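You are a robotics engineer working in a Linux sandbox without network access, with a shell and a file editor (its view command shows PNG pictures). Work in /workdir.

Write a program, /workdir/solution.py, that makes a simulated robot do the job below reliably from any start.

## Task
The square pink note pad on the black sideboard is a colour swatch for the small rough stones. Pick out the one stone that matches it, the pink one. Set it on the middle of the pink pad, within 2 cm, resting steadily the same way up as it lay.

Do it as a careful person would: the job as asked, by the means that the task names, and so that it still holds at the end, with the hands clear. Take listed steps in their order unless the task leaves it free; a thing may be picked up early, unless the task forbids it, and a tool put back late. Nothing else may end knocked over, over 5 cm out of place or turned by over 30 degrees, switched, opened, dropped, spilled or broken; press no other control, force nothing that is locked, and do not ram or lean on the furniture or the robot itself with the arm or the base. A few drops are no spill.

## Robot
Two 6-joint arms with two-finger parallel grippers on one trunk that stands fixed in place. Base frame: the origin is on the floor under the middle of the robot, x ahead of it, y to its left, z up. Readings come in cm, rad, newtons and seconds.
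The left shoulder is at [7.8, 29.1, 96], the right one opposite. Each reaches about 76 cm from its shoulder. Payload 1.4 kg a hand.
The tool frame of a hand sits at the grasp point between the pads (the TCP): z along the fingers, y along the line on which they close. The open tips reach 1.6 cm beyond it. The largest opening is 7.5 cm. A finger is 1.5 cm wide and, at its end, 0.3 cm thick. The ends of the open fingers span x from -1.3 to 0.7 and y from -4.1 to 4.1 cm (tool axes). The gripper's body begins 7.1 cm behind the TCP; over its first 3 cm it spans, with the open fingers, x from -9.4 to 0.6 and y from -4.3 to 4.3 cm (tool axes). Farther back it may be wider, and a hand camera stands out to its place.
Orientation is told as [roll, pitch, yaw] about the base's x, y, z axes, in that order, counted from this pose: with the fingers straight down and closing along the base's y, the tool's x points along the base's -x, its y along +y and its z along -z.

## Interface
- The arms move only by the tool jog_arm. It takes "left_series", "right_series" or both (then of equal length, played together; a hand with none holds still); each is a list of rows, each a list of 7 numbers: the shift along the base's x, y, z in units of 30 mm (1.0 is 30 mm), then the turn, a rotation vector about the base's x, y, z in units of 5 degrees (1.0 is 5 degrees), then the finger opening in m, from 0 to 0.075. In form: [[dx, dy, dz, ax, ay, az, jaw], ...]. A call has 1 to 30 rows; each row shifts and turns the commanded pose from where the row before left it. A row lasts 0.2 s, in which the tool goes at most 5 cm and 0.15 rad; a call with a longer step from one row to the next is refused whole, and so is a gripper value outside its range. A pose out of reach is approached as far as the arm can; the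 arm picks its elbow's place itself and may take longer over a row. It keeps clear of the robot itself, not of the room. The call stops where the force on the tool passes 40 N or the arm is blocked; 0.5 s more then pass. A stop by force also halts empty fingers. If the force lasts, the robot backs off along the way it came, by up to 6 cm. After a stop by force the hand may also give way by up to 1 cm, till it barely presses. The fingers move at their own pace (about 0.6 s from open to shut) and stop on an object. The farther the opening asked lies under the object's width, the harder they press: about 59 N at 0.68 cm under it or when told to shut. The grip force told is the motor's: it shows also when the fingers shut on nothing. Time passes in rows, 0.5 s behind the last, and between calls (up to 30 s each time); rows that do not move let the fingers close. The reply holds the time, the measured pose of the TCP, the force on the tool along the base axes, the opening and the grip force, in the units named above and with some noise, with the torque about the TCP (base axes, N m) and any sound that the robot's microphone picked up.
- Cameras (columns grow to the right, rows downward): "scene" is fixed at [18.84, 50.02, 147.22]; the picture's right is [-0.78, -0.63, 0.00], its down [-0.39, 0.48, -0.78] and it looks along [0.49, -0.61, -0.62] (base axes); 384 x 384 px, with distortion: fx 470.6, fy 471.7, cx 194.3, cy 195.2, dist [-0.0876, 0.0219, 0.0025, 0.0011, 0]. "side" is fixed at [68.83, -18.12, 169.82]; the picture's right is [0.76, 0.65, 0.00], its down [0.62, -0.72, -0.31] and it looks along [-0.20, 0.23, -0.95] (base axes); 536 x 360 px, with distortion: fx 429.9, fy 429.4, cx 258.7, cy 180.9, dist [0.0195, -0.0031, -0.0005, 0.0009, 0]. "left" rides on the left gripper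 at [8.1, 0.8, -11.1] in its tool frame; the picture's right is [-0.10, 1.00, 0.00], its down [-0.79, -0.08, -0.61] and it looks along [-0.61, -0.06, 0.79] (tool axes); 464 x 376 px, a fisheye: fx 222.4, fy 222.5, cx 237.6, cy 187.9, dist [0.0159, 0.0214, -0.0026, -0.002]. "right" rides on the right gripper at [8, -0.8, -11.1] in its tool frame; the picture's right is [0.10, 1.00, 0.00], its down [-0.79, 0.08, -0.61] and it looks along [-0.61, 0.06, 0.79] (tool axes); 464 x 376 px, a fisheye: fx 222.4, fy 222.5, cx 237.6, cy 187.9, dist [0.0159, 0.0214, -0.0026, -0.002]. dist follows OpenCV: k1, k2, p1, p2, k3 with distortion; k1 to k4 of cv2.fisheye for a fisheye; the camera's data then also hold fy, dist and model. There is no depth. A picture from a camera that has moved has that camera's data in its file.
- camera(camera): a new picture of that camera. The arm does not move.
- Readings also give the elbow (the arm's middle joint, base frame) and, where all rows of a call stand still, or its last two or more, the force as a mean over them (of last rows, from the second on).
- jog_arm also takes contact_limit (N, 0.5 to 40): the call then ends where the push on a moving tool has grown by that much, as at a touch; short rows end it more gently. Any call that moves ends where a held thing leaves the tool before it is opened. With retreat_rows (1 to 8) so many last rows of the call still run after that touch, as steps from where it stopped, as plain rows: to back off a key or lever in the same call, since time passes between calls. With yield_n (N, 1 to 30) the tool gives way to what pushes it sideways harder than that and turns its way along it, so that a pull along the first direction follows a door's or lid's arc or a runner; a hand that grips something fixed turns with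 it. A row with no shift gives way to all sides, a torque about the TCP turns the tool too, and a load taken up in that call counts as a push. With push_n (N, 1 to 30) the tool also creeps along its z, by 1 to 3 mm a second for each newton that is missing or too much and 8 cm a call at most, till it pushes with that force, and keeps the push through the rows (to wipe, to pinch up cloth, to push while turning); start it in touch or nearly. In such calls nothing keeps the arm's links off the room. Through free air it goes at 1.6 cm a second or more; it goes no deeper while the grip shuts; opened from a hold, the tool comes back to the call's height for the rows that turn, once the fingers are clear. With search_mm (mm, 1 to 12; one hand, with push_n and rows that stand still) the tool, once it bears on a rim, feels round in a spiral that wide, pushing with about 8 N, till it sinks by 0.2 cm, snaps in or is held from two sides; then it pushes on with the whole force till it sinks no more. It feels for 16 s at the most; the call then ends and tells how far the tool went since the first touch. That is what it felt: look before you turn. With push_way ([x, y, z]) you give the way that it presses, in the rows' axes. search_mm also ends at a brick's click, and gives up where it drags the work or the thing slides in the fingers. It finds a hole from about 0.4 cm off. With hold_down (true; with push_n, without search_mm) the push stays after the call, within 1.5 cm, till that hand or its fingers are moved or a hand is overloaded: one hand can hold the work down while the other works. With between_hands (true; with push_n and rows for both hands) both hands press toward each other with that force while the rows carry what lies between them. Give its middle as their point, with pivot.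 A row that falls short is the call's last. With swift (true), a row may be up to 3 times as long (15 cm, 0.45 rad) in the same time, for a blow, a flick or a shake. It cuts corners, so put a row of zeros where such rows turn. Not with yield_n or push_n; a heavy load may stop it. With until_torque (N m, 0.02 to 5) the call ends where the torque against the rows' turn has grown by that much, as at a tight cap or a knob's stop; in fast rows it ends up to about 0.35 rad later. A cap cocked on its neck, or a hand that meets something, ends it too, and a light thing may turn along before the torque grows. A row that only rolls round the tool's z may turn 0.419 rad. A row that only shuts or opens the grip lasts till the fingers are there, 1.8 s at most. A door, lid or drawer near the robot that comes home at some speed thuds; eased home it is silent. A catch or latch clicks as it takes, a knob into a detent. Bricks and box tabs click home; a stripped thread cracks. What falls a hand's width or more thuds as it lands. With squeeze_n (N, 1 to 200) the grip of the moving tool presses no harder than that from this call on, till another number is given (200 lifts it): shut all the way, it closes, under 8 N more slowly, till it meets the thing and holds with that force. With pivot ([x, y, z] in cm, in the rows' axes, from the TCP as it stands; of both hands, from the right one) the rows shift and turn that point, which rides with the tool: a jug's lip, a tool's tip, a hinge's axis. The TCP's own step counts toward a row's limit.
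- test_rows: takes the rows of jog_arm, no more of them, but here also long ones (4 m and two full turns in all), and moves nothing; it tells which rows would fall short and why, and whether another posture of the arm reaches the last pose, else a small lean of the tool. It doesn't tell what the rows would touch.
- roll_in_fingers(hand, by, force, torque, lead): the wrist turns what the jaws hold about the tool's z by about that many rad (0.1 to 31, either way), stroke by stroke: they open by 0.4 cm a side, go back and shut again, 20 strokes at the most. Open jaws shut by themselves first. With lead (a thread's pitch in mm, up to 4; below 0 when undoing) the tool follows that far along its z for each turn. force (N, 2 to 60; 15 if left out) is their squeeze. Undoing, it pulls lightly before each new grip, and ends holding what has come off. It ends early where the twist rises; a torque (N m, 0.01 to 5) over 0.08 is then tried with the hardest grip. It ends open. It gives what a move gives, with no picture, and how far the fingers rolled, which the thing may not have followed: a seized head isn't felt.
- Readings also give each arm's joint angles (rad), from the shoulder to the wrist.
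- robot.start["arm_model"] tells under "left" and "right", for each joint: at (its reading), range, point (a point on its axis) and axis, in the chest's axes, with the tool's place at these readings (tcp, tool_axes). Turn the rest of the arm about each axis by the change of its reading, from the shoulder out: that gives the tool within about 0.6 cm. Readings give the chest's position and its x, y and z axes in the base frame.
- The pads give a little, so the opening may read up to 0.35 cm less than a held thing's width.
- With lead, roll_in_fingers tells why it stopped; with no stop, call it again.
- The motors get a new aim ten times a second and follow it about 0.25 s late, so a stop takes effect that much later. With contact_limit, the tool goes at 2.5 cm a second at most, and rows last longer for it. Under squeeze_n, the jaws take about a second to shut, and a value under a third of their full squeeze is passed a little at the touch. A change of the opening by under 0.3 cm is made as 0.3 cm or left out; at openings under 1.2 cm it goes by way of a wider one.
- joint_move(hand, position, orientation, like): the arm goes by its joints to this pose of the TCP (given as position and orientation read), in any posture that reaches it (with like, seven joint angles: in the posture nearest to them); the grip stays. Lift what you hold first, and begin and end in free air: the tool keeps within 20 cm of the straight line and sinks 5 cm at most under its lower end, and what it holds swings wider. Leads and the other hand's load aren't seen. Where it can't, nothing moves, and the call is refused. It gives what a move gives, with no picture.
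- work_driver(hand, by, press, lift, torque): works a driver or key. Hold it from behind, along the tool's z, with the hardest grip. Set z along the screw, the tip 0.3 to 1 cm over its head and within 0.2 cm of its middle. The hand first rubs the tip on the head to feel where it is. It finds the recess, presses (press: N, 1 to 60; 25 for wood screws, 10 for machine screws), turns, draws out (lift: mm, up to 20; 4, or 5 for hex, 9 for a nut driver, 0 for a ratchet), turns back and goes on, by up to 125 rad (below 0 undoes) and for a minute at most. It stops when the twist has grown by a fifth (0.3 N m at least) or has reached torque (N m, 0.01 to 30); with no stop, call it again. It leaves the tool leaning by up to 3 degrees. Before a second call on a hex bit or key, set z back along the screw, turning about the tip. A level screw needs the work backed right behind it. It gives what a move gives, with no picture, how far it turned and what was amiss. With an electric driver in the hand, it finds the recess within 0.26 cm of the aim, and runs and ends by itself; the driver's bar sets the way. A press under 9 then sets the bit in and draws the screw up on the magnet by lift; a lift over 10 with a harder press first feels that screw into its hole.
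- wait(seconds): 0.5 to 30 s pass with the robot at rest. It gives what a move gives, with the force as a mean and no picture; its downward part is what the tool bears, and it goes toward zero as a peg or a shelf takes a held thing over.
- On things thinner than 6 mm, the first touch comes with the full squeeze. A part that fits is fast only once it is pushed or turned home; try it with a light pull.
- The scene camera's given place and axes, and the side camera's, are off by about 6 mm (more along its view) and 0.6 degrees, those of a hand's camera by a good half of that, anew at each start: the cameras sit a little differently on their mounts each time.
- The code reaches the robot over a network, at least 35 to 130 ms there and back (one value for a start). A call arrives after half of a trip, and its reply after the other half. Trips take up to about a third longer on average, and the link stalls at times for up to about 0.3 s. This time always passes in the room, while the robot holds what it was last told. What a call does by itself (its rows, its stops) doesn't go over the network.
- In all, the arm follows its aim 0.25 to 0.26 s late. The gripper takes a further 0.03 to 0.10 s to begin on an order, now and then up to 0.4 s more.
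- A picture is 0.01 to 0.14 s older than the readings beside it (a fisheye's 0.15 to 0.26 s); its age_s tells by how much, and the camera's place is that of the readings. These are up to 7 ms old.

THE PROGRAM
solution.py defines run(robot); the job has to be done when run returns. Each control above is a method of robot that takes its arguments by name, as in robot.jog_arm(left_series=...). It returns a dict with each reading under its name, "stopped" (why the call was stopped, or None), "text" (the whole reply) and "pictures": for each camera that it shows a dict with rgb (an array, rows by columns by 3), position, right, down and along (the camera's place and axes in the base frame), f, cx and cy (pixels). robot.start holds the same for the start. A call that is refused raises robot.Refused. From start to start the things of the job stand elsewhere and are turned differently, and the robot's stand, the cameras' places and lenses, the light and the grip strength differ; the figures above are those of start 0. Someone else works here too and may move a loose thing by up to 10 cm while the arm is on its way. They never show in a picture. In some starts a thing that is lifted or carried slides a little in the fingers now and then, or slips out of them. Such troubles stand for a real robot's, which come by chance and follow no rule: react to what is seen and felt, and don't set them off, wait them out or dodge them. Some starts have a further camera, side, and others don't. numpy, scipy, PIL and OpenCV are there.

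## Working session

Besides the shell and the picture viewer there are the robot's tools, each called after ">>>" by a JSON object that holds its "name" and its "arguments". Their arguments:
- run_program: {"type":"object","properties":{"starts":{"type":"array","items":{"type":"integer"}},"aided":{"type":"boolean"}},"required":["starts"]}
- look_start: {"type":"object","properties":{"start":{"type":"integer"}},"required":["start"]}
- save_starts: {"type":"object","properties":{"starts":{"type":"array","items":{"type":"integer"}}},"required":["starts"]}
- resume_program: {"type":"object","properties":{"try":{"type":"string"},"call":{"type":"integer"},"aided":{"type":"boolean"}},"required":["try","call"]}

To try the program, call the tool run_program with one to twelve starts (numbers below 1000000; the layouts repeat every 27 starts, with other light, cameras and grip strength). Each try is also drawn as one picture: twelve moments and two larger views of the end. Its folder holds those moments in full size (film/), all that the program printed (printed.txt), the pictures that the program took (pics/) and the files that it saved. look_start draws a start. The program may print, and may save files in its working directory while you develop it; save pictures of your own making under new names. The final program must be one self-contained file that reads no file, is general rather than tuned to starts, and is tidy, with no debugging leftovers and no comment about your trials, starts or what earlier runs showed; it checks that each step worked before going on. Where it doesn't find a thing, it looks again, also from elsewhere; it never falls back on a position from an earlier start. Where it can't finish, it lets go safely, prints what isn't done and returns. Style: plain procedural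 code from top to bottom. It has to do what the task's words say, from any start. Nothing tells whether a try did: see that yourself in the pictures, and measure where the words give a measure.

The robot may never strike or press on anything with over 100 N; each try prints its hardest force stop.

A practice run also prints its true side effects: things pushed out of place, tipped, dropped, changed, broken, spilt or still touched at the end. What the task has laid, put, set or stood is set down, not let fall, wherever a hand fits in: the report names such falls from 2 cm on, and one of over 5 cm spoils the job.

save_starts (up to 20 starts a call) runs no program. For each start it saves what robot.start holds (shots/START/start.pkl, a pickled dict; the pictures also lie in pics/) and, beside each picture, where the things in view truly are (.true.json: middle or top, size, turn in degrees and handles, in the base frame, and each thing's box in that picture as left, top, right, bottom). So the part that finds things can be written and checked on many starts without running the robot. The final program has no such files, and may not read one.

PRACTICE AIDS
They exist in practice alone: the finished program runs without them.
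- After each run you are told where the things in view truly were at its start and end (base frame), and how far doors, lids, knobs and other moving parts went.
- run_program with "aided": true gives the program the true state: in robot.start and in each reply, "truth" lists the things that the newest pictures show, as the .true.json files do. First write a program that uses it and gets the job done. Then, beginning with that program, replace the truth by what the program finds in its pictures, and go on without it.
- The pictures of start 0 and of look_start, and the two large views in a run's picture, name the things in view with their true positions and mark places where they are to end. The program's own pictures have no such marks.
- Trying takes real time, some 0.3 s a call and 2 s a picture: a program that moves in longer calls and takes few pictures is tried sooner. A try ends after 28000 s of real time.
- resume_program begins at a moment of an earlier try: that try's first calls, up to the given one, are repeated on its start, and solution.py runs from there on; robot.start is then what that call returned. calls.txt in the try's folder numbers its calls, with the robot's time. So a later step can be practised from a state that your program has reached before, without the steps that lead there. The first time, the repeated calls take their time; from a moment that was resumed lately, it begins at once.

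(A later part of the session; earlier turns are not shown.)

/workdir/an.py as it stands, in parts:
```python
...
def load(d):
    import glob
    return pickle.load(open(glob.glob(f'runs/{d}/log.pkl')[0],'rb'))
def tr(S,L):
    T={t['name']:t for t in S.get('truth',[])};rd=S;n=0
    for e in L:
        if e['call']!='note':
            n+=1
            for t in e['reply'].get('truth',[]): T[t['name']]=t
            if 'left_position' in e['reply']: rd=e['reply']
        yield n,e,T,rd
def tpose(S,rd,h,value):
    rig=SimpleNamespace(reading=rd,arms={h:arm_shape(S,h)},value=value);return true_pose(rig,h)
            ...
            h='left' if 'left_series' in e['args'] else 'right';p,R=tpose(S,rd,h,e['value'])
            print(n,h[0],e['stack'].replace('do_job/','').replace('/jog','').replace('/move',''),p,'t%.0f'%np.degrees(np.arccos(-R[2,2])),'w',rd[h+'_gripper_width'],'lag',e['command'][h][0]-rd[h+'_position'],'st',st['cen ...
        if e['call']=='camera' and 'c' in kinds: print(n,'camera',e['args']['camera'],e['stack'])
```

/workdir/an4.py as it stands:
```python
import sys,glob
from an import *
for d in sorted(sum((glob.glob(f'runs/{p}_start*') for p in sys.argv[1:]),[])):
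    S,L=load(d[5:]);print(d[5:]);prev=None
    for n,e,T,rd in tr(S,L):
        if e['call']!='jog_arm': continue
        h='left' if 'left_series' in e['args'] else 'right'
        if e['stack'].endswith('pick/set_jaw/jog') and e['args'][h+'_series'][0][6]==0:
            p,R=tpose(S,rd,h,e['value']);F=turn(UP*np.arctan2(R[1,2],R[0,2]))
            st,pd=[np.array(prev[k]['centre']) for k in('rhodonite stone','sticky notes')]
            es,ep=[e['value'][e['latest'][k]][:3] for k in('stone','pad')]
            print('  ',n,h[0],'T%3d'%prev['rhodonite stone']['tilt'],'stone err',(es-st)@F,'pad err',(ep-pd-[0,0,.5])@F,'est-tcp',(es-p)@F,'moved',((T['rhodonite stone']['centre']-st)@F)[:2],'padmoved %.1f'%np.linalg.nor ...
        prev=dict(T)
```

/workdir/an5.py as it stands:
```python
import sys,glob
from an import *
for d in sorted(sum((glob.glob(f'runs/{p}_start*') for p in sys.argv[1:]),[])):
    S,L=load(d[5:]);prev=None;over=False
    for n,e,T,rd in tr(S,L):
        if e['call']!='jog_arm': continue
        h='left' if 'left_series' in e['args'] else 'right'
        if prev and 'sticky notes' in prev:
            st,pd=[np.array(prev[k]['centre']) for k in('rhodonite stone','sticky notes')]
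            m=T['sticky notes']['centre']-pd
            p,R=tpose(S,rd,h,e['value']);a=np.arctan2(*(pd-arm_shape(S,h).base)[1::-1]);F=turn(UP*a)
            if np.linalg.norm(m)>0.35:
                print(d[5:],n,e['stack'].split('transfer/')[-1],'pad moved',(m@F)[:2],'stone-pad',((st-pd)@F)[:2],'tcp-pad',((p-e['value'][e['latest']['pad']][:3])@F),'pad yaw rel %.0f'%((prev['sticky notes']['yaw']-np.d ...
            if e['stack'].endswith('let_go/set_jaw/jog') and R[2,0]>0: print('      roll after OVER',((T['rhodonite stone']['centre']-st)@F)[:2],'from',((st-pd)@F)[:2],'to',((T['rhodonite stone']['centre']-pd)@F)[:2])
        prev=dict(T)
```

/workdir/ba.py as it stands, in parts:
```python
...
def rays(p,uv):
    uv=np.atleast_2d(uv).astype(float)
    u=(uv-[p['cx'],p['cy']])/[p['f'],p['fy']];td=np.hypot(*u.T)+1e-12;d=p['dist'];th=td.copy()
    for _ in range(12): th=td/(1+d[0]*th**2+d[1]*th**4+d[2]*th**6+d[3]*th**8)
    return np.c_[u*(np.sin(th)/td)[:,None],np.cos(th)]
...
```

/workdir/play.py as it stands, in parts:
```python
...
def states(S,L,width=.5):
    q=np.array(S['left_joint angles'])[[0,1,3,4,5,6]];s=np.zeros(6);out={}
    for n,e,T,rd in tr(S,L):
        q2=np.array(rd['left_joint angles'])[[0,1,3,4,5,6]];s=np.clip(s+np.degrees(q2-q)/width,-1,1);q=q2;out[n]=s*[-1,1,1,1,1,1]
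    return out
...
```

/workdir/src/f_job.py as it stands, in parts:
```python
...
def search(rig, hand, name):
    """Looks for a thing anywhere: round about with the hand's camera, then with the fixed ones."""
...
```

```bash
cd /workdir && export OMP_NUM_THREADS=1 OPENBLAS_NUM_THREADS=1 && cat > an6.py <<'EOF'
import sys
from an import *
S,L=load(sys.argv[1]);lo,hi=map(int,sys.argv[2:4]);pat=sys.argv[4] if len(sys.argv)>4 else ''
import re
for n,e,T,rd in tr(S,L):
    if not lo<=n<=hi or e['call']!='jog_arm' or not re.search(pat,e['stack']): continue
    st=T['rhodonite stone'];pd=T['sticky notes']
    h='left' if 'left_series' in e['args'] else 'right';p,R=tpose(S,rd,h,e['value'])
    print(n,e['stack'].split('transfer/')[-1].replace('/jog','').replace('/move','').replace('f/',''),p,'w',rd[h+'_gripper_width'],'lag',e['command'][h][0]-rd[h+'_position'],'st',st['centre'],st['tilt'],st['yaw'],'q',np.degrees(rd[h+'_joint angles'])[3:].round().astype(int),(rd['stopped'] or '')[11:70],'SHORT' if 'out of reach' in rd['text'] else '')
EOF
python an6.py 039_start113 160 260 'deliver/touch_down/settle|put_back/touch_down/settle|pick/set_jaw' ; python an5.py 039 | grep -v roll; python an6.py 039_start111 100 400 'pick/set_jaw|deliver/(rise|settle)|deliver/f/touch_down/settle' | cut -c1-190
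```

```text
200 pick/set_jaw [ 61.1 -14.4  84.7] w 3.29 lag [-0.4 -0.0  0.1] st [61.3, -13.9, 84.2] 118 140.0 q [102 -22  90  -1]  
254 pick/set_jaw [ 61.7 -14.5  84.8] w 3.19 lag [-0.5 -0.1 -0.3] st [62.1, -13.9, 84.2] 118 143.0 q [100 -22  90  -1]  
039_start106 90 let_go/set_jaw/jog pad moved [0.7 0.4] stone-pad [-0.1  0.0] tcp-pad [-0.3  0.3  1.6] pad yaw rel 34 w 4.38 lag -0.0
039_start107 121 f/pick/set_jaw/jog pad moved [ 0.3 -0.7] stone-pad [-2.6  1.1] tcp-pad [-2.4  1.3  1.2] pad yaw rel 25 w 2.98 lag 0.1
039_start107 161 f/pick/set_jaw/jog pad moved [ 0.3 -0.7] stone-pad [-2.5  1.2] tcp-pad [-2.5  1.4  1.3] pad yaw rel 24 w 2.73 lag -0.3
039_start107 188 f/pick/set_jaw/jog pad moved [ 0.1 -0.4] stone-pad [-2.0  1.5] tcp-pad [-2.1  1.8  1.2] pad yaw rel 23 w 2.96 lag -0.1
039_start110 268 f/pick/set_jaw/jog pad moved [ 0.1 -0.5] stone-pad [-1.1  1.6] tcp-pad [-1.2  1.7  1.6] pad yaw rel 4 w 2.96 lag -0.1
039_start111 422 let_go/set_jaw/jog pad moved [0.4 0.3] stone-pad [-0.2  0.3] tcp-pad [-0.3  0.4  1.7] pad yaw rel 22 w 4.37 lag -0.1
039_start113 124 f/pick/set_jaw/jog pad moved [0.1 0.6] stone-pad [-1.1 -1.4] tcp-pad [-0.5 -1.5  1.5] pad yaw rel -13 w 1.97 lag -0.2
039_start113 171 let_go/set_jaw/jog pad moved [0.4 0.2] stone-pad [-0.4  0.1] tcp-pad [-0.3  0.4  1.6] pad yaw rel -12 w 4.01 lag 0.1
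121 pick/set_jaw [ 60.8 -10.8  84.0] w 1.99 lag [-0.2 -0.4  0.0] st [59.8, -10.8, 84.4] 83 -150.0 q [ 96 -14  89  -5]  
122 pick/set_jaw [ 60.8 -10.7  84.0] w 5.07 lag [-0.2 -0.5  0.0] st [59.7, -10.7, 84.3] 87 -155.0 q [ 96 -14  89  -5]  
152 pick/set_jaw [ 60.4 -10.8  84.0] w 1.93 lag [-0.2 -0.5 -0.1] st [59.7, -10.7, 84.4] 88 -156.0 q [ 97 -14  89  -5]  
153 deliver/rise/settle [ 60.9 -10.4  88.3] w 0.0 lag [-0.8 -0.9 -4.4] st [60.5, -13.2, 84.0] 0 -100.0 q [ 98 -15  89  -4] row 6 (right hand): the held thing left the tool; the comma 
176 pick/set_jaw [ 61.5 -13.0  84.0] w 3.11 lag [-0.5 -0.3 -0.3] st [60.5, -13.0, 84.0] 0 -107.0 q [ 96 -15  90  -5]  
177 deliver/rise/settle [ 62.1 -12.7  88.3] w 0.53 lag [-1.2 -0.6 -4.6] st [60.8, -12.6, 84.0] 0 -121.0 q [ 97 -14  90  -5] row 6 (right hand): the held thing left the tool; the comma 
200 pick/set_jaw [ 61.3 -12.3  84.0] w 2.8 lag [-0.4 -0.4 -0.2] st [60.7, -12.2, 84.0] 0 -120.0 q [ 96 -15  90  -5]  
201 deliver/rise/settle [ 62.0 -12.0  88.3] w 1.12 lag [-1.1 -0.7 -4.4] st [60.3, -12.1, 84.0] 0 -119.0 q [ 97 -15  90  -5] row 6 (right hand): the held thing left the tool; the comma 
226 pick/set_jaw [ 60.7 -11.9  84.1] w 2.8 lag [-0.3 -0.4 -0.2] st [60.2, -11.7, 84.0] 0 -120.0 q [ 98 -15  90  -5]  
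227 deliver/rise/settle [ 61.2 -11.6  88.3] w 0.9 lag [-0.9 -0.7 -4.4] st [60.0, -11.5, 84.0] 0 -120.0 q [ 98 -15  91  -5] row 6 (right hand): the held thing left the tool; the comma 
252 pick/set_jaw [ 60.7 -11.3  84.0] w 2.8 lag [-0.4 -0.3 -0.2] st [59.9, -11.3, 84.0] 0 -120.0 q [ 97 -15  90  -5]  
253 deliver/rise/settle [ 61.3 -11.0  88.2] w 2.8 lag [-1.0 -0.6 -4.4] st [60.5, -11.1, 88.2] 4 -120.0 q [ 97 -14  90  -5]  
254 deliver/settle [61.1 -9.8 87.8] w 2.8 lag [ 0.9 -1.1  1.3] st [60.1, -10.0, 87.8] 9 -118.0 q [80 12 90 -5]  
255 deliver/settle [61.4 -9.6 88.7] w 1.71 lag [-0.2  0.0 -1.1] st [59.3, -9.8, 84.0] 0 -120.0 q [78 14 90 -5] row 4 (right hand): the held thing left the tool; the comma 
280 pick/set_jaw [59.7 -9.9 84.1] w 2.8 lag [-0.3 -0.2 -0.1] st [59.2, -9.7, 84.0] 0 -119.0 q [ 98 -15  90  -5]  
281 deliver/rise/settle [60.2 -9.6 88.2] w 1.74 lag [-0.9 -0.5 -4.2] st [59.8, -9.1, 84.0] 0 -112.0 q [ 99 -15  90  -5] row 6 (right hand): the held thing left the tool; the comma 
306 pick/set_jaw [60.6 -9.0 84.1] w 2.83 lag [-0.3 -0.3 -0.1] st [59.8, -9.0, 84.0] 0 -116.0 q [ 95 -13  90  -5]  
307 deliver/rise/settle [61.2 -8.7 88.2] w 2.8 lag [-0.9 -0.6 -4.2] st [60.3, -8.8, 88.0] 5 -119.0 q [ 95 -13  90  -5]  
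308 deliver/settle [60.5 -9.6 87.7] w 2.8 lag [1.4 1.0 1.4] st [59.3, -9.7, 87.6] 11 -119.0 q [81 12 90 -5]  
309 deliver/settle [61.1 -9.8 88.4] w 2.8 lag [-0.2  0.0 -0.7] st [59.9, -9.9, 88.3] 11 -119.0 q [78 14 90 -5]  
311 deliver/touch_down/settle [61.1 -9.8 86.7] w 2.77 lag [0.7 0.1 1.1] st [59.9, -10.3, 86.5] 5 -177.0 q [ 53  40 142  48]  
312 deliver/touch_down/settle [61.3 -9.6 87.3] w 2.77 lag [-0.1  0.0 -0.7] st [60.2, -10.0, 87.0] 5 -177.0 q [ 50  43 142  49]  
349 pick/set_jaw [61.0 -9.9 84.1] w 3.02 lag [-0.6 -0.4 -0.2] st [59.8, -10.1, 84.0] 1 -174.0 q [ 95 -14  90  -5]  
350 deliver/rise/settle [61.7 -9.7 88.2] w 2.16 lag [-1.3 -0.6 -4.3] st [62.1, -10.3, 84.4] 50 -166.0 q [ 95 -14  90  -5] row 6 (right hand): the held thing left the tool; the comma 
376 pick/set_jaw [63.1 -9.9 84.0] w 2.86 lag [-0.5 -0.3 -0.3] st [61.9, -10.0, 84.4] 35 -175.0 q [ 88 -10  90  -5]  
377 deliver/rise/settle [63.7 -9.5 88.6] w 1.51 lag [-1.2 -0.7 -4.9] st [62.1, -8.7, 84.0] 0 -164.0 q [ 88 -10  90  -5] row 6 (right hand): the held thing left the tool; the comma 
```

```bash
cd /workdir && export OMP_NUM_THREADS=1 OPENBLAS_NUM_THREADS=1 && python an6.py 039_start113 200 222 'deliver' | cut -c1-220; python an6.py 039_start113 150 172 'deliver/f/touch_down/settle' | cut -c1-220; python - <<'EOF'
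from an import *
S,L=load('039_start111')
for n,e,T,rd in tr(S,L):
    if e['call']=='jog_arm' and n in (200,201,252,253,254,255): print(n,len(e['args']['right_series']),rd['clock'],rd['right_gripper_force'],rd['stopped'],[l for l in rd['text'].split('\n') if 'ound' in l or 'hear' in l or 'thud' in l])
S,L=load('039_start113')
for n,e,T,rd in tr(S,L):
    if e['call']=='jog_arm' and n in (204,205,206): print(n,rd['text'][:400])
EOF
python an4.py 039 | grep -A15 start111
```

```text
201 deliver/rise/settle [ 61.7 -14.3  88.6] w 3.29 lag [-1.0 -0.1 -3.8] st [62.0, -13.8, 87.9] 121 140.0 q [102 -22  89  -1]  
202 deliver/rise/settle [ 61.7 -14.3  89.2] w 3.29 lag [0.2 0.1 0.9] st [61.9, -13.9, 88.5] 121 140.0 q [102 -21  89  -1]  
203 deliver/settle [ 61.7 -14.7  88.4] w 3.29 lag [-0.1  0.6  2.4] st [61.9, -14.2, 88.0] 110 140.0 q [85  4 90 -1]  
204 deliver/settle [ 62.2 -14.6  89.1] w 3.29 lag [-0.2 -0.1 -0.8] st [62.4, -14.0, 88.7] 111 140.0 q [83  6 90 -1]  
206 deliver/touch_down/settle [ 62.8 -13.9  88.1] w 3.29 lag [-0.4 -1.0  1.3] st [63.7, -13.6, 88.3] 34 -133.0 q [  56   42  129 -113]  
207 deliver/touch_down/settle [ 62.6 -14.0  88.0] w 3.29 lag [-0.5 -0.1 -0.3] st [63.5, -13.7, 88.4] 33 -134.0 q [  58   39  130 -113]  
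208 deliver/touch_down/settle [ 62.5 -14.0  88.0] w 3.26 lag [-1.2 -0.3 -2.8] st [63.4, -13.7, 88.4] 31 -135.0 q [  62   35  130 -113]  
209 deliver/touch_down/settle [ 62.5 -14.0  88.0] w 3.26 lag [-1.6 -0.5 -3.7] st [63.4, -13.7, 88.5] 31 -135.0 q [  62   34  131 -113]  
153 deliver/touch_down/settle [ 61.5 -14.4  86.5] w 1.92 lag [ 0.5 -0.4  4.3] st [62.0, -14.1, 87.1] 95 133.0 q [  59   43  129 -113]  
154 deliver/touch_down/settle [ 61.4 -14.2  86.6] w 1.92 lag [0.2 0.1 1.2] st [61.9, -14.0, 87.2] 94 133.0 q [  59   43  129 -113]  
155 deliver/touch_down/settle [ 61.4 -14.2  86.9] w 1.92 lag [0.1 0.2 1.2] st [61.9, -13.9, 87.5] 95 133.0 q [  58   44  129 -113]  
200 7 421.3 15.1 None []
201 6 423.7 0.2 stopped in row 6 (right hand): the held thing left the tool; the commanded pose is now the measured one []
252 7 578.5 14.8 None []
253 6 580.3 14.9 None []
254 6 582.0 14.4 None []
255 4 583.9 0.1 stopped in row 4 (right hand): the held thing left the tool; the commanded pose is now the measured one []
204 clock: 408.8
left_position: [26.54, 29.67, 101.6]
left_orientation: [0.011, 0.004, 0.028]
left_force: [3.3, -1.7, 0.7]
left_mean force: [2.91, -1.36, 1.49]
left_ft_torque: [-0.07, -0.05, -0.02]
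left_gripper_width: 6.0
left_gripper_force: 0.1
left_joint angles: [0.014, -0.075, 0.0, 1.756, 1.464, 1.581, 0.042]
left_elbow: [5.99, 29.99, 122.31]
right_position: [62.56, -13.65, 90.05]
right_orientation
206 clock: 417.6
left_position: [26.54, 29.67, 101.6]
left_orientation: [0.011, 0.004, 0.028]
left_force: [2.3, -1.3, 2.4]
left_mean force: [3.08, -0.8, 1.54]
left_ft_torque: [-0.05, -0.01, 0.06]
left_gripper_width: 6.0
left_gripper_force: 0.0
left_joint angles: [0.014, -0.075, 0.0, 1.756, 1.464, 1.581, 0.042]
left_elbow: [5.99, 29.99, 122.31]
right_position: [63.09, -12.75, 88.67]
right_orientation: 
039_start111
   23 l T  0 stone err [ 0.7  0.1 -0.7] pad err [ 0.5 -0.1 -0.2] est-tcp [ 0.5  0.2 -0.8] moved [-0.1 -0.1] padmoved 0.0 w 2.83
   73 r T  0 stone err [ 0.3 -0.1 -0.1] pad err [ 0.5 -0.2 -0.2] est-tcp [-0.0 -0.2 -0.2] moved [-0.1  0.4] padmoved 0.0 w 2.94
   121 r T 69 stone err [ 0.9 -0.5 -0.3] pad err [ 0.7 -0.3 -0.2] est-tcp [0.2 0.0 0.0] moved [-0.2 -0.2] padmoved 0.0 w 1.99
   152 r T 87 stone err [ 0.8 -0.4 -0.3] pad err [ 0.7 -0.1 -0.2] est-tcp [ 0.2 -0.0  0.0] moved [0.0 0.0] padmoved 0.0 w 1.93
   176 r T  0 stone err [ 0.9 -0.2 -0.5] pad err [ 0.8 -0.3 -0.2] est-tcp [-0.1 -0.1 -0.5] moved [0.1 0.2] padmoved 0.0 w 3.11
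   200 r T  0 stone err [ 0.5 -0.2 -0.3] pad err [ 0.7 -0.1 -0.2] est-tcp [-0.0 -0.3 -0.3] moved [0.0 0.4] padmoved 0.0 w 2.8
   226 r T  0 stone err [ 0.5 -0.2 -0.3] pad err [ 0.9 -0.1 -0.2] est-tcp [ 0.1 -0.3 -0.4] moved [0.0 0.4] padmoved 0.0 w 2.8
   252 r T  0 stone err [ 0.7 -0.2 -0.3] pad err [ 1.1 -0.2 -0.2] est-tcp [-0.0 -0.2 -0.4] moved [-0.0  0.2] padmoved 0.0 w 2.8
   280 r T  0 stone err [ 0.4 -0.3 -0.2] pad err [ 0.9 -0.2 -0.2] est-tcp [ 0.1 -0.1 -0.3] moved [-0.1  0.1] padmoved 0.0 w 2.8
   306 r T  0 stone err [ 0.8 -0.4 -0.5] pad err [ 0.7 -0.3 -0.2] est-tcp [-0.0 -0.2 -0.5] moved [0.0 0.1] padmoved 0.0 w 2.83
   349 r T  0 stone err [ 0.9 -0.3 -0.5] pad err [ 0.9 -0.3 -0.2] est-tcp [-0.3 -0.1 -0.6] moved [-0.1  0.1] padmoved 0.0 w 3.02
   376 r T 50 stone err [ 1.0 -0.1 -0.4] pad err [ 1.2 -0.2 -0.2] est-tcp [-0.0 -0.1 -0.0] moved [-0.1  0.3] padmoved 0.1 w 2.86
   402 r T  0 stone err [ 1.1 -0.2 -0.6] pad err [ 1.2 -0.2 -0.2] est-tcp [-0.1 -0.1 -0.6] moved [-0.1  0.1] padmoved 0.1 w 2.94
   444 r T  0 stone err [ 0.9 -0.3 -0.4] pad err [ 0.9 -0.3 -0.2] est-tcp [-0.0 -0.1 -0.4] moved [-0.1  0.1] padmoved 0.0 w 3.5
039_start113
```

```bash
cd /workdir && export OMP_NUM_THREADS=1 OPENBLAS_NUM_THREADS=1 && python - <<'EOF'
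from an import *
S,L=load('039_start113')
for n,e,T,rd in tr(S,L):
    if e['call']=='jog_arm' and (n in (153,154,155) or 204<=n<=213): print(n,e['stack'].split('transfer/')[-1],rd['right_position'],'F',rd['right_force'],'M',rd['right_ft_torque'],np.degrees(rd['right_joint angles']), 'cmd',e['command']['right'][0],'shift',np.sum(e['args']['right_series'],0)[:3]*3)
    if n==209 and e['call']=='jog_arm': print(rd['text'][-500:])
EOF
```

```text
153 f/deliver/f/touch_down/settle/move/jog [61.79, -13.3, 87.19] F [5.8, 4.2, -1.6] M [0.04, 0.03, 0.0] [  30.1   58.9    0.0   59.2   42.5  128.8 -113.4] cmd [ 62.3 -13.7  91.5] shift [-0.4  0.7 -3.1]
154 f/deliver/f/touch_down/settle/move/jog [61.61, -13.19, 87.25] F [-1.7, -2.0, -2.4] M [0.08, 0.04, 0.03] [  30.3   58.8    0.0   58.9   43.4  128.8 -113.3] cmd [ 61.8 -13.0  88.4] shift [-0.0  0.2  0.3]
155 f/deliver/f/touch_down/settle/move/jog [61.7, -13.1, 87.53] F [-0.9, -1.6, -2.7] M [0.06, 0.0, 0.03] [  30.4   58.8    0.0   58.3   43.8  128.8 -113.3] cmd [ 61.8 -12.9  88.7] shift [0.1 0.1 0.3]
204 f/deliver/settle/move/jog [62.56, -13.65, 90.05] F [-4.4, -1.6, -0.2] M [0.03, -0.07, 0.04] [16.1 39.4  0.0 83.0  5.7 89.7 -0.8] cmd [ 62.4 -13.8  89.3] shift [0.3 0.0 0.6]
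206 f/deliver/f/touch_down/settle/move/jog [63.09, -12.75, 88.67] F [6.9, 4.3, 2.1] M [0.47, 0.3, 0.03] [  30.0   59.6    0.0   55.7   41.6  129.0 -113.3] cmd [ 62.7 -13.7  89.9] shift [-0.3  0.9 -1.6]
207 f/deliver/f/touch_down/settle/move/jog [62.91, -12.81, 88.64] F [1.8, 0.7, 5.0] M [0.67, 0.39, 0.22] [  30.2   58.6    0.0   58.5   38.7  129.9 -113.0] cmd [ 62.5 -12.9  88.3] shift [-0.8 -0.3 -2.5]
208 f/deliver/f/touch_down/settle/move/jog [62.81, -12.83, 88.6] F [4.4, 3.0, 6.1] M [0.78, 0.56, 0.2] [  30.3   57.3    0.0   61.7   35.2  130.1 -112.8] cmd [ 61.6 -13.2  85.8] shift [-0.5 -0.1 -0.9]
209 f/deliver/f/touch_down/settle/move/jog [62.73, -12.82, 88.62] F [-2.4, -2.0, 7.3] M [0.71, 0.48, 0.11] [  30.4   57.1    0.0   62.4   34.5  130.6 -112.6] cmd [ 61.1 -13.3  84.9] shift [-0.1 -0.0 -0.4]
: [62.73, -12.82, 88.62]
right_orientation: [-0.258, 0.787, 2.217]
right_force: [-2.4, -2.0, 7.3]
right_mean force: [-3.15, -2.49, 7.37]
right_ft_torque: [0.71, 0.48, 0.11]
right_gripper_width: 3.26
right_gripper_force: 12.9
right_joint angles: [0.531, 0.997, 0.0, 1.089, 0.602, 2.279, -1.965]
right_elbow: [26.82, -17.8, 110.32]
right joints allow a turn about the tool's z of: [1.396, 0.0]
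chest position: [-0.01, -0.01, 96.01]
chest axes: [[1.0, 0.0, 0.0002], [0.0, 1.0, 0.0], [-0.0002, 0.0, 1.0]]
210 put_back/rise/settle/move/jog [62.72, -13.01, 89.02] F [2.1, 1.0, -2.3] M [0.0, -0.03, 0.01] [  30.3   56.6    0.0   62.7   34.4  130.7 -112.5] cmd [ 61.0 -13.3  84.5] shift [1.9 0.6 6.2]
211 put_back/rise/settle/move/jog [62.91, -12.86, 89.8] F [-1.2, -0.8, -3.7] M [0.05, -0.04, 0.01] [  30.3   56.5    0.0   61.1   35.9  130.7 -112.5] cmd [ 62.9 -12.7  90.7] shift [0.1 0.2 0.7]
212 put_back/move/jog [61.95, -13.3, 89.8] F [3.8, 1.7, -2.0] M [-0.07, 0.04, 0.0] [ 16.5  35.2   0.0 101.0 -21.0  89.4  -1.1] cmd [ 63.0 -12.5  91.3] shift [-1.0 -0.8 -0.2]
213 put_back/f/touch_down/settle/move/jog [61.58, -13.45, 87.24] F [-1.1, -0.4, 2.1] M [-0.05, 0.05, 0.0] [ 16.5  37.7   0.0 101.6 -21.9  89.4  -1.0] cmd [ 62.1 -13.3  91.1] shift [-0.5 -0.2 -4.2]
```

View /workdir/runs/039_start113/film.png

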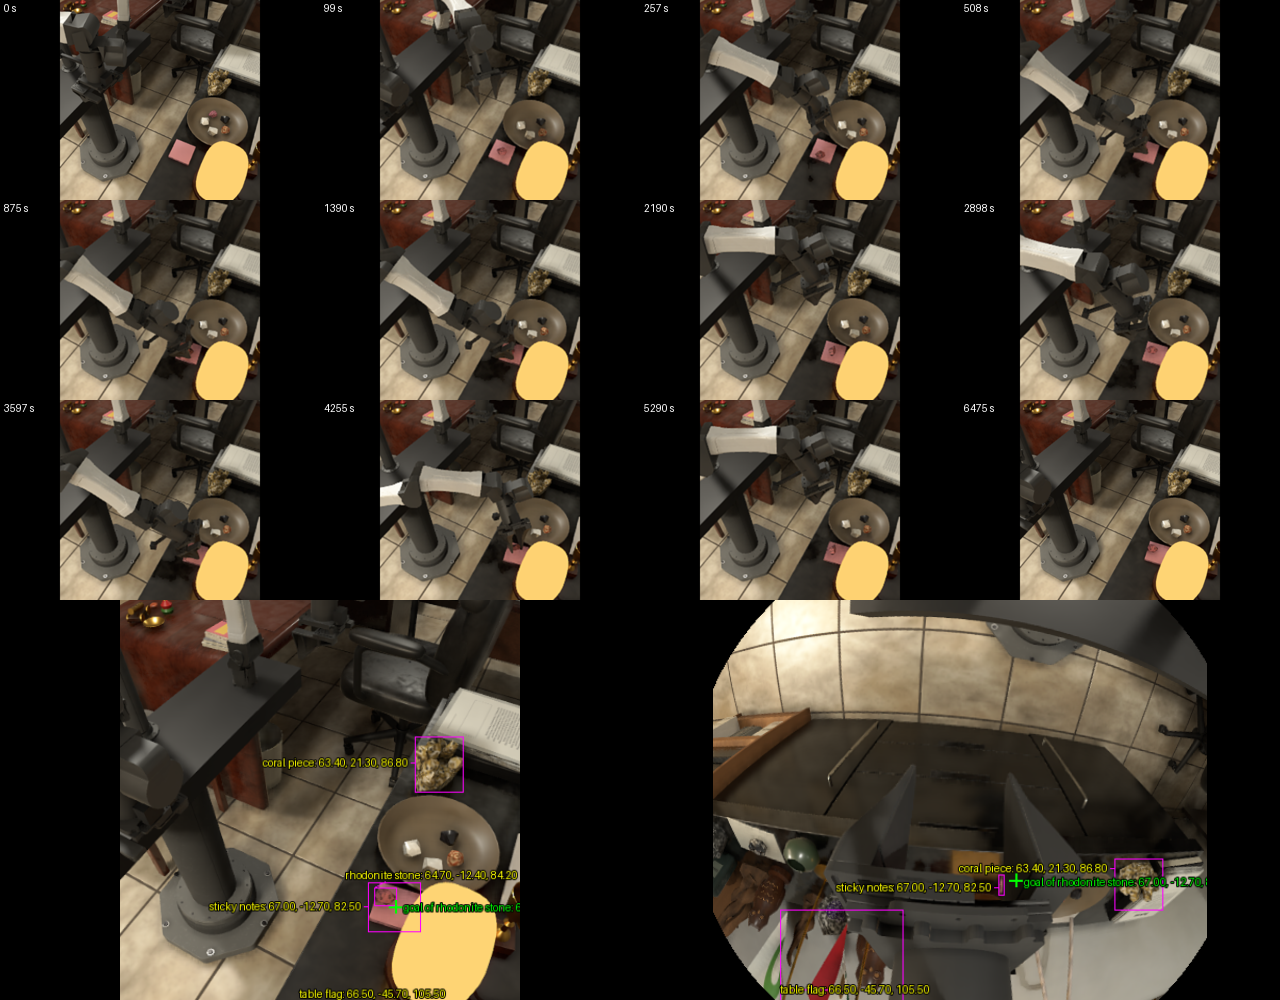

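```bash
cd /workdir && cat > solution.py <<'EOF'
import cv2, numpy as np
def run(robot):
    ims = []
    for c in ("scene", "side", "right", "left"):
        try: p = robot.camera(camera=c)["pictures"][c]
        except Exception as e: continue
        im = p["rgb"][..., ::-1]; s = 800 / im.shape[0]
        ims.append(cv2.resize(np.uint8(255 * (im / 255.) ** 0.65), None, fx=s, fy=s, interpolation=cv2.INTER_CUBIC))
    cv2.imwrite("stall.png", np.hstack(ims[:2]))
    print([(t["name"], t["centre"], t["size"]) for t in robot.camera(camera="scene").get("truth", [])])
EOF
```

```text
(no output)
```

>>> {"name": "resume_program", "arguments": {"try": "039_start113", "call": 209, "aided": true}}

```text
start 113: the program crashed; ended at 424 s after 5 calls; force stops 0; side effects: rhodonite is still touched; stone dish is still touched; picture: runs/040_start113/film.png
truly, at the start (base frame, cm): rhodonite stone middle [66.4, 6.1, 83.5], turned -144.0 degrees; sticky notes middle [61.9, -14.6, 82.5], turned 2.0 degrees; malachite stone middle [59.5, -40.0, 82.9], turned -90.0 degrees; quartz stone middle [64.7, 1.1, 83.5], turned -72.0 degrees
truly, at the end (base frame, cm): rhodonite stone middle [63.4, -13.7, 88.5], turned -135.0 degrees; sticky notes middle [62.6, -13.7, 82.5], turned 5.0 degrees; quartz stone middle [69.3, -3.5, 83.7], turned 5.0 degrees; quartz stone middle [64.7, -0.9, 83.5], turned -66.0 degrees; salt lamp middle [76.0, -22.5, 92.2], turned -90.0 degrees; stone dish middle [68.9, 1.1, 83.9], turned -84.0 degrees; agate stone middle [73.2, 0.0, 83.4], turned 77.0 degrees; obsidian stone middle [71.1, 4.8, 83.6], turned 150.0 degrees; brass trophy middle [85.0, -10.0, 89.8], turned -80.0 degrees; malachite stone middle [59.5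, -40.0, 82.9], turned -90.0 degrees; cactus carving middle [80.0, -38.0, 89.5], turned -30.0 degrees; salt lamp cord middle [91.9, -22.0, 83.1]; ornament stand middle [88.0, 5.0, 97.4], turned -90.0 degrees; black sideboard top drawer middle [70.2, -27.5, 60.6], slid to 0.0 (shut 0.0, open 28.0); vase middle [91.0, -31.0, 92.7], turned -90.0 degrees; table flag middle [66.5, -45.7, 105.5], turned 40.0 degrees
truly, parts that move: black sideboard top drawer slides from 0 (shut) to 280 (open) mm: 0 at the start, 0 to 0 on the way, 0 at the end
Traceback (most recent call last):
  File "solution.py", line 10, in run
    print([(t["name"], t["centre"], t["size"]) for t in robot.camera(camera="scene").get("truth", [])])
                                    ~^^^^^^^^
KeyError: 'size'
```

View /workdir/runs/040_start113/stall.png

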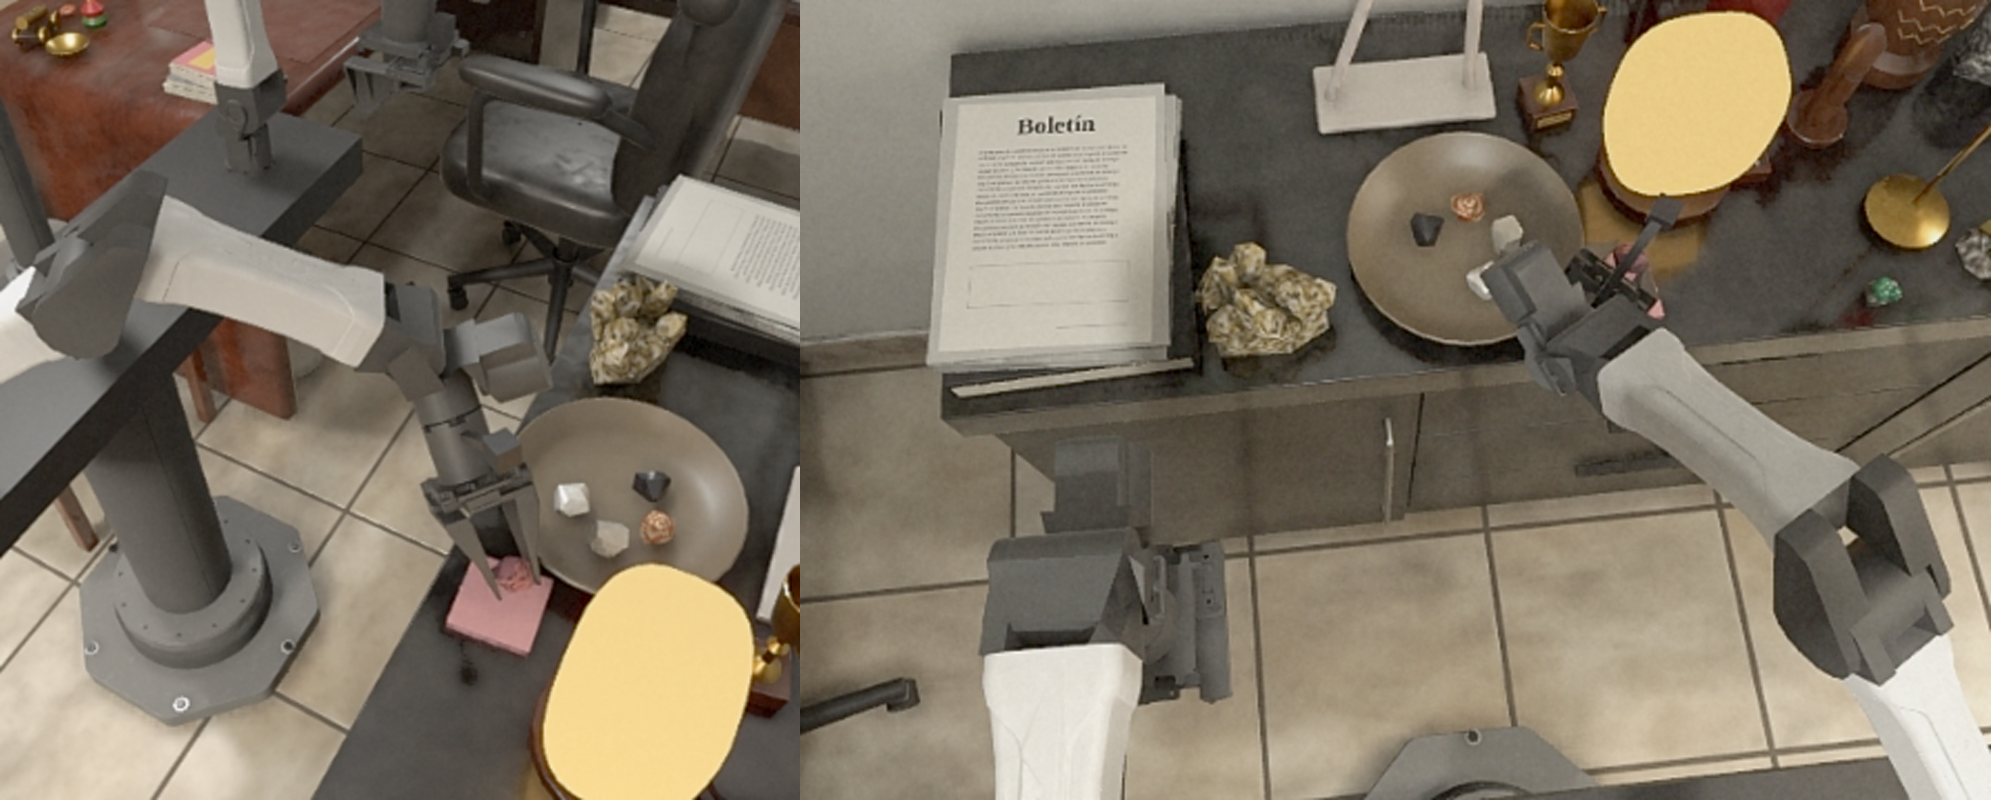

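```bash
cd /workdir && cat > probe.py <<'EOF'
import numpy as np
np.set_printoptions(precision=1, suppress=True)
def run(robot):
    R = [robot.start]
    def stone():
        t = robot.camera(camera="right")["truth"]
        return [x for x in t if x["name"] == "rhodonite stone"][0]
    def jog(d, jaw, n=4, still=2, **k):
        s = np.diff((1 - np.cos(np.linspace(0, np.pi, n + 1))) / 2)
        R[0] = robot.jog_arm(right_series=[list(np.array(d) * f / 3) + [0, 0, 0, jaw] for f in s] + [[0] * 6 + [jaw]] * still, **k)
    pos = lambda: np.array(R[0]["right_position"])
    s0 = np.array(stone()["centre"]); p0 = pos(); off = p0 - s0
    cmd = p0 + [-0.4, -0.4, -0.2]
    def go(p, jaw, **k):
        nonlocal cmd
        jog(p - cmd, jaw, **k); cmd = pos() if R[0]["stopped"] else np.array(p)
    for i in range(18):
        sq, back = [(12, 0), (35, 0), (12, 0.6)][i % 3]
        s = stone(); p = np.array(s["centre"]) + off - back * np.array([.93, .36, 0]); p[2] = p0[2]
        go(cmd, 0.05); go(p + [0.5, 0.2, 4], 0.05); go(p + [-0.3, -0.3, -0.9], 0.05); go(cmd + (p - pos()) * [1, 1, 0] + [0, 0, 0.6], 0.05)
        go(cmd, 0, n=1, still=6, squeeze_n=sq); w = R[0]["right_gripper_width"]; e = pos() - p
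        go(cmd + [0.9, 0.4, 5.6], 0); a = R[0]["stopped"]; w1 = R[0]["right_gripper_width"]
        if not a: go(cmd, 0, n=1, still=10)
        b = R[0]["stopped"]
        print(sq, back, 'T%d y%d' % (s["tilt"], s["yaw"]), e, w, w1, R[0]["right_gripper_width"], 'LOST rise' if a else 'LOST later' if b else 'ok')
        if not b: go(p + [-0.3, -0.3, -0.5], 0)
EOF
cp probe.py solution.py
```

```text
(no output)
```

>>> {"name": "resume_program", "arguments": {"try": "039_start111", "call": 200, "aided": true}}

```text
start 111: the program crashed; ended at 677 s after 141 calls; force stops 0; side effects: rhodonite tipped; rhodonite on the floor; rhodonite was dropped, not set down; picture: runs/041_start111/film.png
truly, at the start (base frame, cm): rhodonite stone middle [66.4, 16.1, 83.5], turned -144.0 degrees; sticky notes middle [60.2, -9.5, 82.5], turned 42.0 degrees; malachite stone middle [59.5, -30.0, 82.9], turned -90.0 degrees; quartz stone middle [64.7, 11.1, 83.5], turned -72.0 degrees; coral piece middle [63.4, 31.3, 86.8], turned -90.0 degrees; stone dish middle [69.0, 12.5, 83.9], turned -90.0 degrees; quartz stone middle [69.0, 8.0, 83.7], turned 0.0 degrees; table flag middle [66.5, -35.7, 105.5], turned 40.0 degrees
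truly, at the end (base frame, cm): rhodonite stone middle [34.1, -43.8, 1.1], turned 0.0 degrees; sticky notes middle [60.6, -9.4, 82.5], turned 45.0 degrees; malachite stone middle [59.5, -30.0, 82.9], turned -90.0 degrees; salt lamp middle [76.0, -12.5, 92.2], turned -90.0 degrees; salt lamp switch middle [76.7, -20.2, 85.4], turned to 50.0 degrees (shut 0.0, open 50.0); cactus carving middle [80.0, -28.0, 89.5], turned -30.0 degrees; table flag middle [66.5, -35.7, 105.5], turned 40.0 degrees; quartz stone middle [69.0, 8.0, 83.7], turned 0.0 degrees; pyrite cluster middle [62.8, -42.5, 83.9], turned -90.0 degrees; quartz stone middle [64.7, 11.1, 83.5], turned -72.0 degrees; stone dish middle [69.0, 12.5, 83.9], turned -90.0 degrees; black sideboard top drawer middle [70.2, -17.5, 60.6], slid to 0.0 (shut 0.0, open 28.0); brass trophy middle [85.0, 0.0, 89.8], turned -80.0 degrees; agate stone middle [73.3, 11.1, 83.4], turned 72.0 degrees; vase middle [91.0, -21.0, 92.7], turned -90.0 degrees; salt lamp cord middle [91.9, -12.0, 83.1]
truly, parts that move: black sideboard top drawer slides from 0 (shut) to 280 (open) mm: 0 at the start, 0 to 0 on the way, 0 at the end; salt lamp switch turns from 0 (shut) to 50 (open) degrees: 50 at the start, 50 to 50 on the way, 50 at the end
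12 0 T0 y-120 [-0.1 -0.1  0. ] 2.8 0.0 0.0 LOST rise
35 0 T0 y-117 [-0.1 -0.   0.1] 2.83 2.83 2.83 ok
12 0.6 T1 y-117 [-0.1 -0.1  0.1] 2.83 1.15 1.15 LOST rise
12 0 T0 y-122 [-0.1 -0.   0.1] 2.83 2.83 2.8 ok
35 0 T0 y-121 [-0.1 -0.1  0. ] 2.77 2.77 2.77 ok
12 0.6 T1 y-121 [-0.1 -0.1  0.1] 2.8 1.99 1.99 LOST rise
12 0 T0 y-123 [-0.  -0.   0.1] 2.8 1.71 1.71 LOST rise
35 0 T32 y-111 [ 0.  -0.1  0.1] 2.72 0.06 0.06 LOST rise
12 0.6 T59 y-56 [ 0.1 -0.   0.2] 3.53 3.53 3.53 ok
12 0 T60 y-55 [ 0.  -0.   0.2] 3.53 3.53 3.53 ok
35 0 T60 y-54 [0.1 0.1 0.1] 3.5 3.5 3.5 ok
12 0.6 T59 y-53 [ 0.1 -0.1  0.3] 0.0 0.0 0.0 ok
12 0 T0 y-38 [ 0.3 -0.   0.3] 2.86 2.86 2.86 ok
35 0 T15 y-42 [0.6 0.2 1. ] 1.15 0.0 0.0 ok
12 0.6 T0 y-46 [ 0.1 -0.   0.1] 2.66 0.0 0.0 LOST rise
12 0 T15 y-40 [-0.1 -0.   0. ] 3.02 0.84 0.84 LOST rise
35 0 T0 y-42 [0.2 0.1 0.5] 2.72 0.0 0.0 LOST rise
Traceback (most recent call last):
  File "solution.py", line 20, in run
    go(cmd, 0.05); go(p + [0.5, 0.2, 4], 0.05); go(p + [-0.3, -0.3, -0.9], 0.05); go(cmd + (p - pos()) * [1, 1, 0] + [0, 0, 0.6], 0.05)
                   ~~^^^^^^^^^^^^^^^^^^^^^^^^^
  File "solution.py", line 16, in go
    jog(p - cmd, jaw, **k); cmd = pos() if R[0]["stopped"] else np.array(p)
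    ~~~^^^^^^^^^^^^^^^^^^^
  File "solution.py", line 10, in jog
    R[0] = robot.jog_arm(right_series=[list(np.array(d) * f / 3) + [0, 0, 0, jaw] for f in s] + [[0] * 6 + [jaw]] * still, **k)
           ~~~~~~~~~~~~~^^^^^^^^^^^^^^^^^^^^^^^^^^^^^^^^^^^^^^^^^^^^^^^^^^^^^^^^^^^^^^^^^^^^^^^^^^^^^^^^^^^^^^^^^^^^^^^^^^^^^^^
Refused: row 1 steps farther than a row can; nothing moved
```

```bash
cd /workdir && python - <<'EOF'
s=open('probe.py').read()
s=s.replace("sq, back = [(12, 0), (35, 0), (12, 0.6)][i % 3]","sq, back = SQ, 0").replace("range(18)","range(12)")
s=s.replace("        go(cmd, 0.05); go(p + [0.5","        if s['tilt'] > 10 or np.linalg.norm(np.array(s['centre']) - s0) > 3.5: break\n        go(cmd, 0.05); go(p + [0.5")
s=s.replace("s = stone(); p = np","go(cmd, 0.05); s = stone(); p = np")
open('probe.py','w').write(s)
open('solution.py','w').write(s+"\nSQ = 35\n")
EOF
```

```text
(no output)
```

>>> {"name": "resume_program", "arguments": {"try": "039_start111", "call": 200, "aided": true}}

```text
start 111: the program ran to its end; ended at 597 s after 99 calls; force stops 0; side effects: none; picture: runs/042_start111/film.png
truly, at the start (base frame, cm): rhodonite stone middle [66.4, 16.1, 83.5], turned -144.0 degrees; sticky notes middle [60.2, -9.5, 82.5], turned 42.0 degrees; malachite stone middle [59.5, -30.0, 82.9], turned -90.0 degrees; quartz stone middle [64.7, 11.1, 83.5], turned -72.0 degrees; coral piece middle [63.4, 31.3, 86.8], turned -90.0 degrees; stone dish middle [69.0, 12.5, 83.9], turned -90.0 degrees; quartz stone middle [69.0, 8.0, 83.7], turned 0.0 degrees; table flag middle [66.5, -35.7, 105.5], turned 40.0 degrees
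truly, at the end (base frame, cm): rhodonite stone middle [57.7, -13.6, 83.7], turned -115.0 degrees; sticky notes middle [60.3, -9.5, 82.5], turned 41.0 degrees; malachite stone middle [59.5, -30.0, 82.9], turned -90.0 degrees; salt lamp middle [76.0, -12.5, 92.2], turned -90.0 degrees; salt lamp switch middle [76.7, -20.2, 85.4], turned to 50.0 degrees (shut 0.0, open 50.0); quartz stone middle [69.0, 8.0, 83.7], turned 0.0 degrees; quartz stone middle [64.7, 11.1, 83.5], turned -72.0 degrees; cactus carving middle [80.0, -28.0, 89.5], turned -30.0 degrees; black sideboard top drawer middle [70.2, -17.5, 60.6], slid to 0.0 (shut 0.0, open 28.0); stone dish middle [69.0, 12.5, 83.9], turned -90.0 degrees; agate stone middle [73.3, 11.1, 83.4], turned 72.0 degrees; pyrite cluster middle [62.8, -42.5, 83.9], turned -90.0 degrees; table flag middle [66.5, -35.7, 105.5], turned 40.0 degrees; brass trophy middle [85.0, 0.0, 89.8], turned -80.0 degrees; obsidian stone middle [71.6, 16.1, 83.6], turned 144.0 degrees; salt lamp cord middle [91.9, -12.0, 83.1]
truly, parts that move: salt lamp switch turns from 0 (shut) to 50 (open) degrees: 50 at the start, 50 to 50 on the way, 50 at the end; black sideboard top drawer slides from 0 (shut) to 280 (open) mm: 0 at the start, 0 to 0 on the way, 0 at the end
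35 0 T0 y-120 [-0.1 -0.1  0. ] 2.77 1.06 1.06 LOST rise
35 0 T0 y-122 [-0.1 -0.2  0.1] 2.77 2.66 2.66 ok
35 0 T0 y-120 [-0.1 -0.1  0.1] 2.77 2.77 2.77 ok
35 0 T0 y-121 [-0.  -0.   0.1] 2.77 2.77 2.77 ok
35 0 T0 y-121 [-0. -0.  0.] 2.77 2.77 2.77 ok
35 0 T0 y-121 [-0.1 -0.1  0. ] 2.77 0.95 0.95 LOST rise
35 0 T0 y-118 [0.1 0.1 0. ] 2.77 2.77 2.77 ok
35 0 T0 y-121 [0.1 0.  0. ] 2.77 2.77 2.77 ok
35 0 T0 y-120 [-0.1 -0.   0.1] 2.77 2.77 2.77 ok
35 0 T0 y-120 [-0.1 -0.1  0.1] 2.77 2.77 2.77 ok
```

```bash
cd /workdir && sed -i 's/sq, back = SQ, 0/sq, back = SQ[i % len(SQ)], 0/; s/range(12)/range(24)/; s/if not b: go(p + \[-0.3, -0.3, -0.5\], 0)/if not b: go(p0 + [-0.3, 2, 4], 0); go(p0 + [-0.3, 2, -0.5], 0)/' probe.py && (cat probe.py; echo "SQ = [12, 200]") > solution.py
```

```text
(no output)
```

>>> {"name": "resume_program", "arguments": {"try": "039_start111", "call": 200, "aided": true}}

```text
start 111: the program ran to its end; ended at 895 s after 262 calls; force stops 0; side effects: rhodonite is still touched; picture: runs/043_start111/film.png
truly, at the start (base frame, cm): rhodonite stone middle [66.4, 16.1, 83.5], turned -144.0 degrees; sticky notes middle [60.2, -9.5, 82.5], turned 42.0 degrees; malachite stone middle [59.5, -30.0, 82.9], turned -90.0 degrees; quartz stone middle [64.7, 11.1, 83.5], turned -72.0 degrees; coral piece middle [63.4, 31.3, 86.8], turned -90.0 degrees; stone dish middle [69.0, 12.5, 83.9], turned -90.0 degrees; quartz stone middle [69.0, 8.0, 83.7], turned 0.0 degrees; table flag middle [66.5, -35.7, 105.5], turned 40.0 degrees
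truly, at the end (base frame, cm): rhodonite stone middle [60.6, -10.3, 84.0], turned -120.0 degrees; sticky notes middle [60.4, -9.5, 82.5], turned 42.0 degrees; salt lamp middle [76.0, -12.5, 92.2], turned -90.0 degrees; salt lamp switch middle [76.7, -20.2, 85.4], turned to 50.0 degrees (shut 0.0, open 50.0); malachite stone middle [59.5, -30.0, 82.9], turned -90.0 degrees; quartz stone middle [69.0, 8.0, 83.7], turned 0.0 degrees; quartz stone middle [64.7, 11.1, 83.5], turned -72.0 degrees; stone dish middle [69.0, 12.5, 83.9], turned -90.0 degrees; agate stone middle [73.3, 11.1, 83.4], turned 72.0 degrees; cactus carving middle [80.0, -28.0, 89.5], turned -30.0 degrees; black sideboard top drawer middle [70.2, -17.5, 60.6], slid to 0.0 (shut 0.0, open 28.0); brass trophy middle [85.0, 0.0, 89.8], turned -80.0 degrees; obsidian stone middle [71.6, 16.1, 83.6], turned 144.0 degrees; table flag middle [66.5, -35.7, 105.5], turned 40.0 degrees; salt lamp cord middle [91.9, -12.0, 83.1]; pyrite cluster middle [62.8, -42.5, 83.9], turned -90.0 degrees
truly, parts that move: salt lamp switch turns from 0 (shut) to 50 (open) degrees: 50 at the start, 50 to 50 on the way, 50 at the end; black sideboard top drawer slides from 0 (shut) to 280 (open) mm: 0 at the start, 0 to 0 on the way, 0 at the end
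12 0 T0 y-120 [-0.1 -0.1  0. ] 2.83 2.8 2.8 ok
200 0 T0 y-121 [-0.2 -0.1  0.1] 2.77 2.77 2.77 ok
12 0 T0 y-120 [-0.1 -0.1  0.1] 2.8 0.0 0.0 LOST rise
200 0 T0 y-124 [-0.2 -0.2  0.1] 2.77 2.77 2.77 ok
12 0 T0 y-121 [-0.1 -0.1  0.1] 2.8 2.8 2.8 ok
200 0 T0 y-121 [-0.1 -0.1  0.1] 2.77 2.77 2.77 ok
12 0 T0 y-121 [-0.1 -0.   0.1] 2.8 2.8 2.8 ok
200 0 T0 y-121 [-0.1 -0.   0.1] 2.77 2.77 2.77 ok
12 0 T0 y-121 [-0.2 -0.1  0.1] 2.8 2.8 2.8 ok
200 0 T0 y-121 [-0.2 -0.1  0.1] 2.77 2.77 2.77 ok
12 0 T0 y-121 [-0.2 -0.1  0.1] 2.8 2.8 2.8 ok
200 0 T0 y-121 [-0.2 -0.1  0.1] 2.77 2.77 2.77 ok
12 0 T0 y-121 [-0.1 -0.1  0.1] 2.8 2.8 2.8 ok
200 0 T0 y-121 [-0.1 -0.1  0.1] 2.77 2.77 2.77 ok
12 0 T0 y-120 [-0.1 -0.1  0.1] 2.8 2.8 2.8 ok
200 0 T0 y-120 [-0.1 -0.   0.1] 2.77 2.77 2.77 ok
12 0 T0 y-121 [-0.1 -0.   0.1] 2.8 2.8 2.8 ok
200 0 T0 y-121 [-0.2 -0.1  0.1] 2.77 2.77 2.77 ok
12 0 T0 y-121 [-0.1 -0.   0.1] 2.8 2.8 2.8 ok
200 0 T0 y-121 [-0.1  0.   0.1] 2.77 2.77 2.77 ok
12 0 T0 y-121 [-0.1 -0.1  0.1] 2.8 2.8 2.8 ok
200 0 T0 y-121 [-0.2 -0.1  0.1] 2.77 2.77 2.77 ok
12 0 T0 y-120 [-0.2 -0.1  0.1] 2.8 2.8 2.8 ok
200 0 T0 y-120 [-0.2 -0.1  0.1] 2.77 2.77 2.77 ok
```

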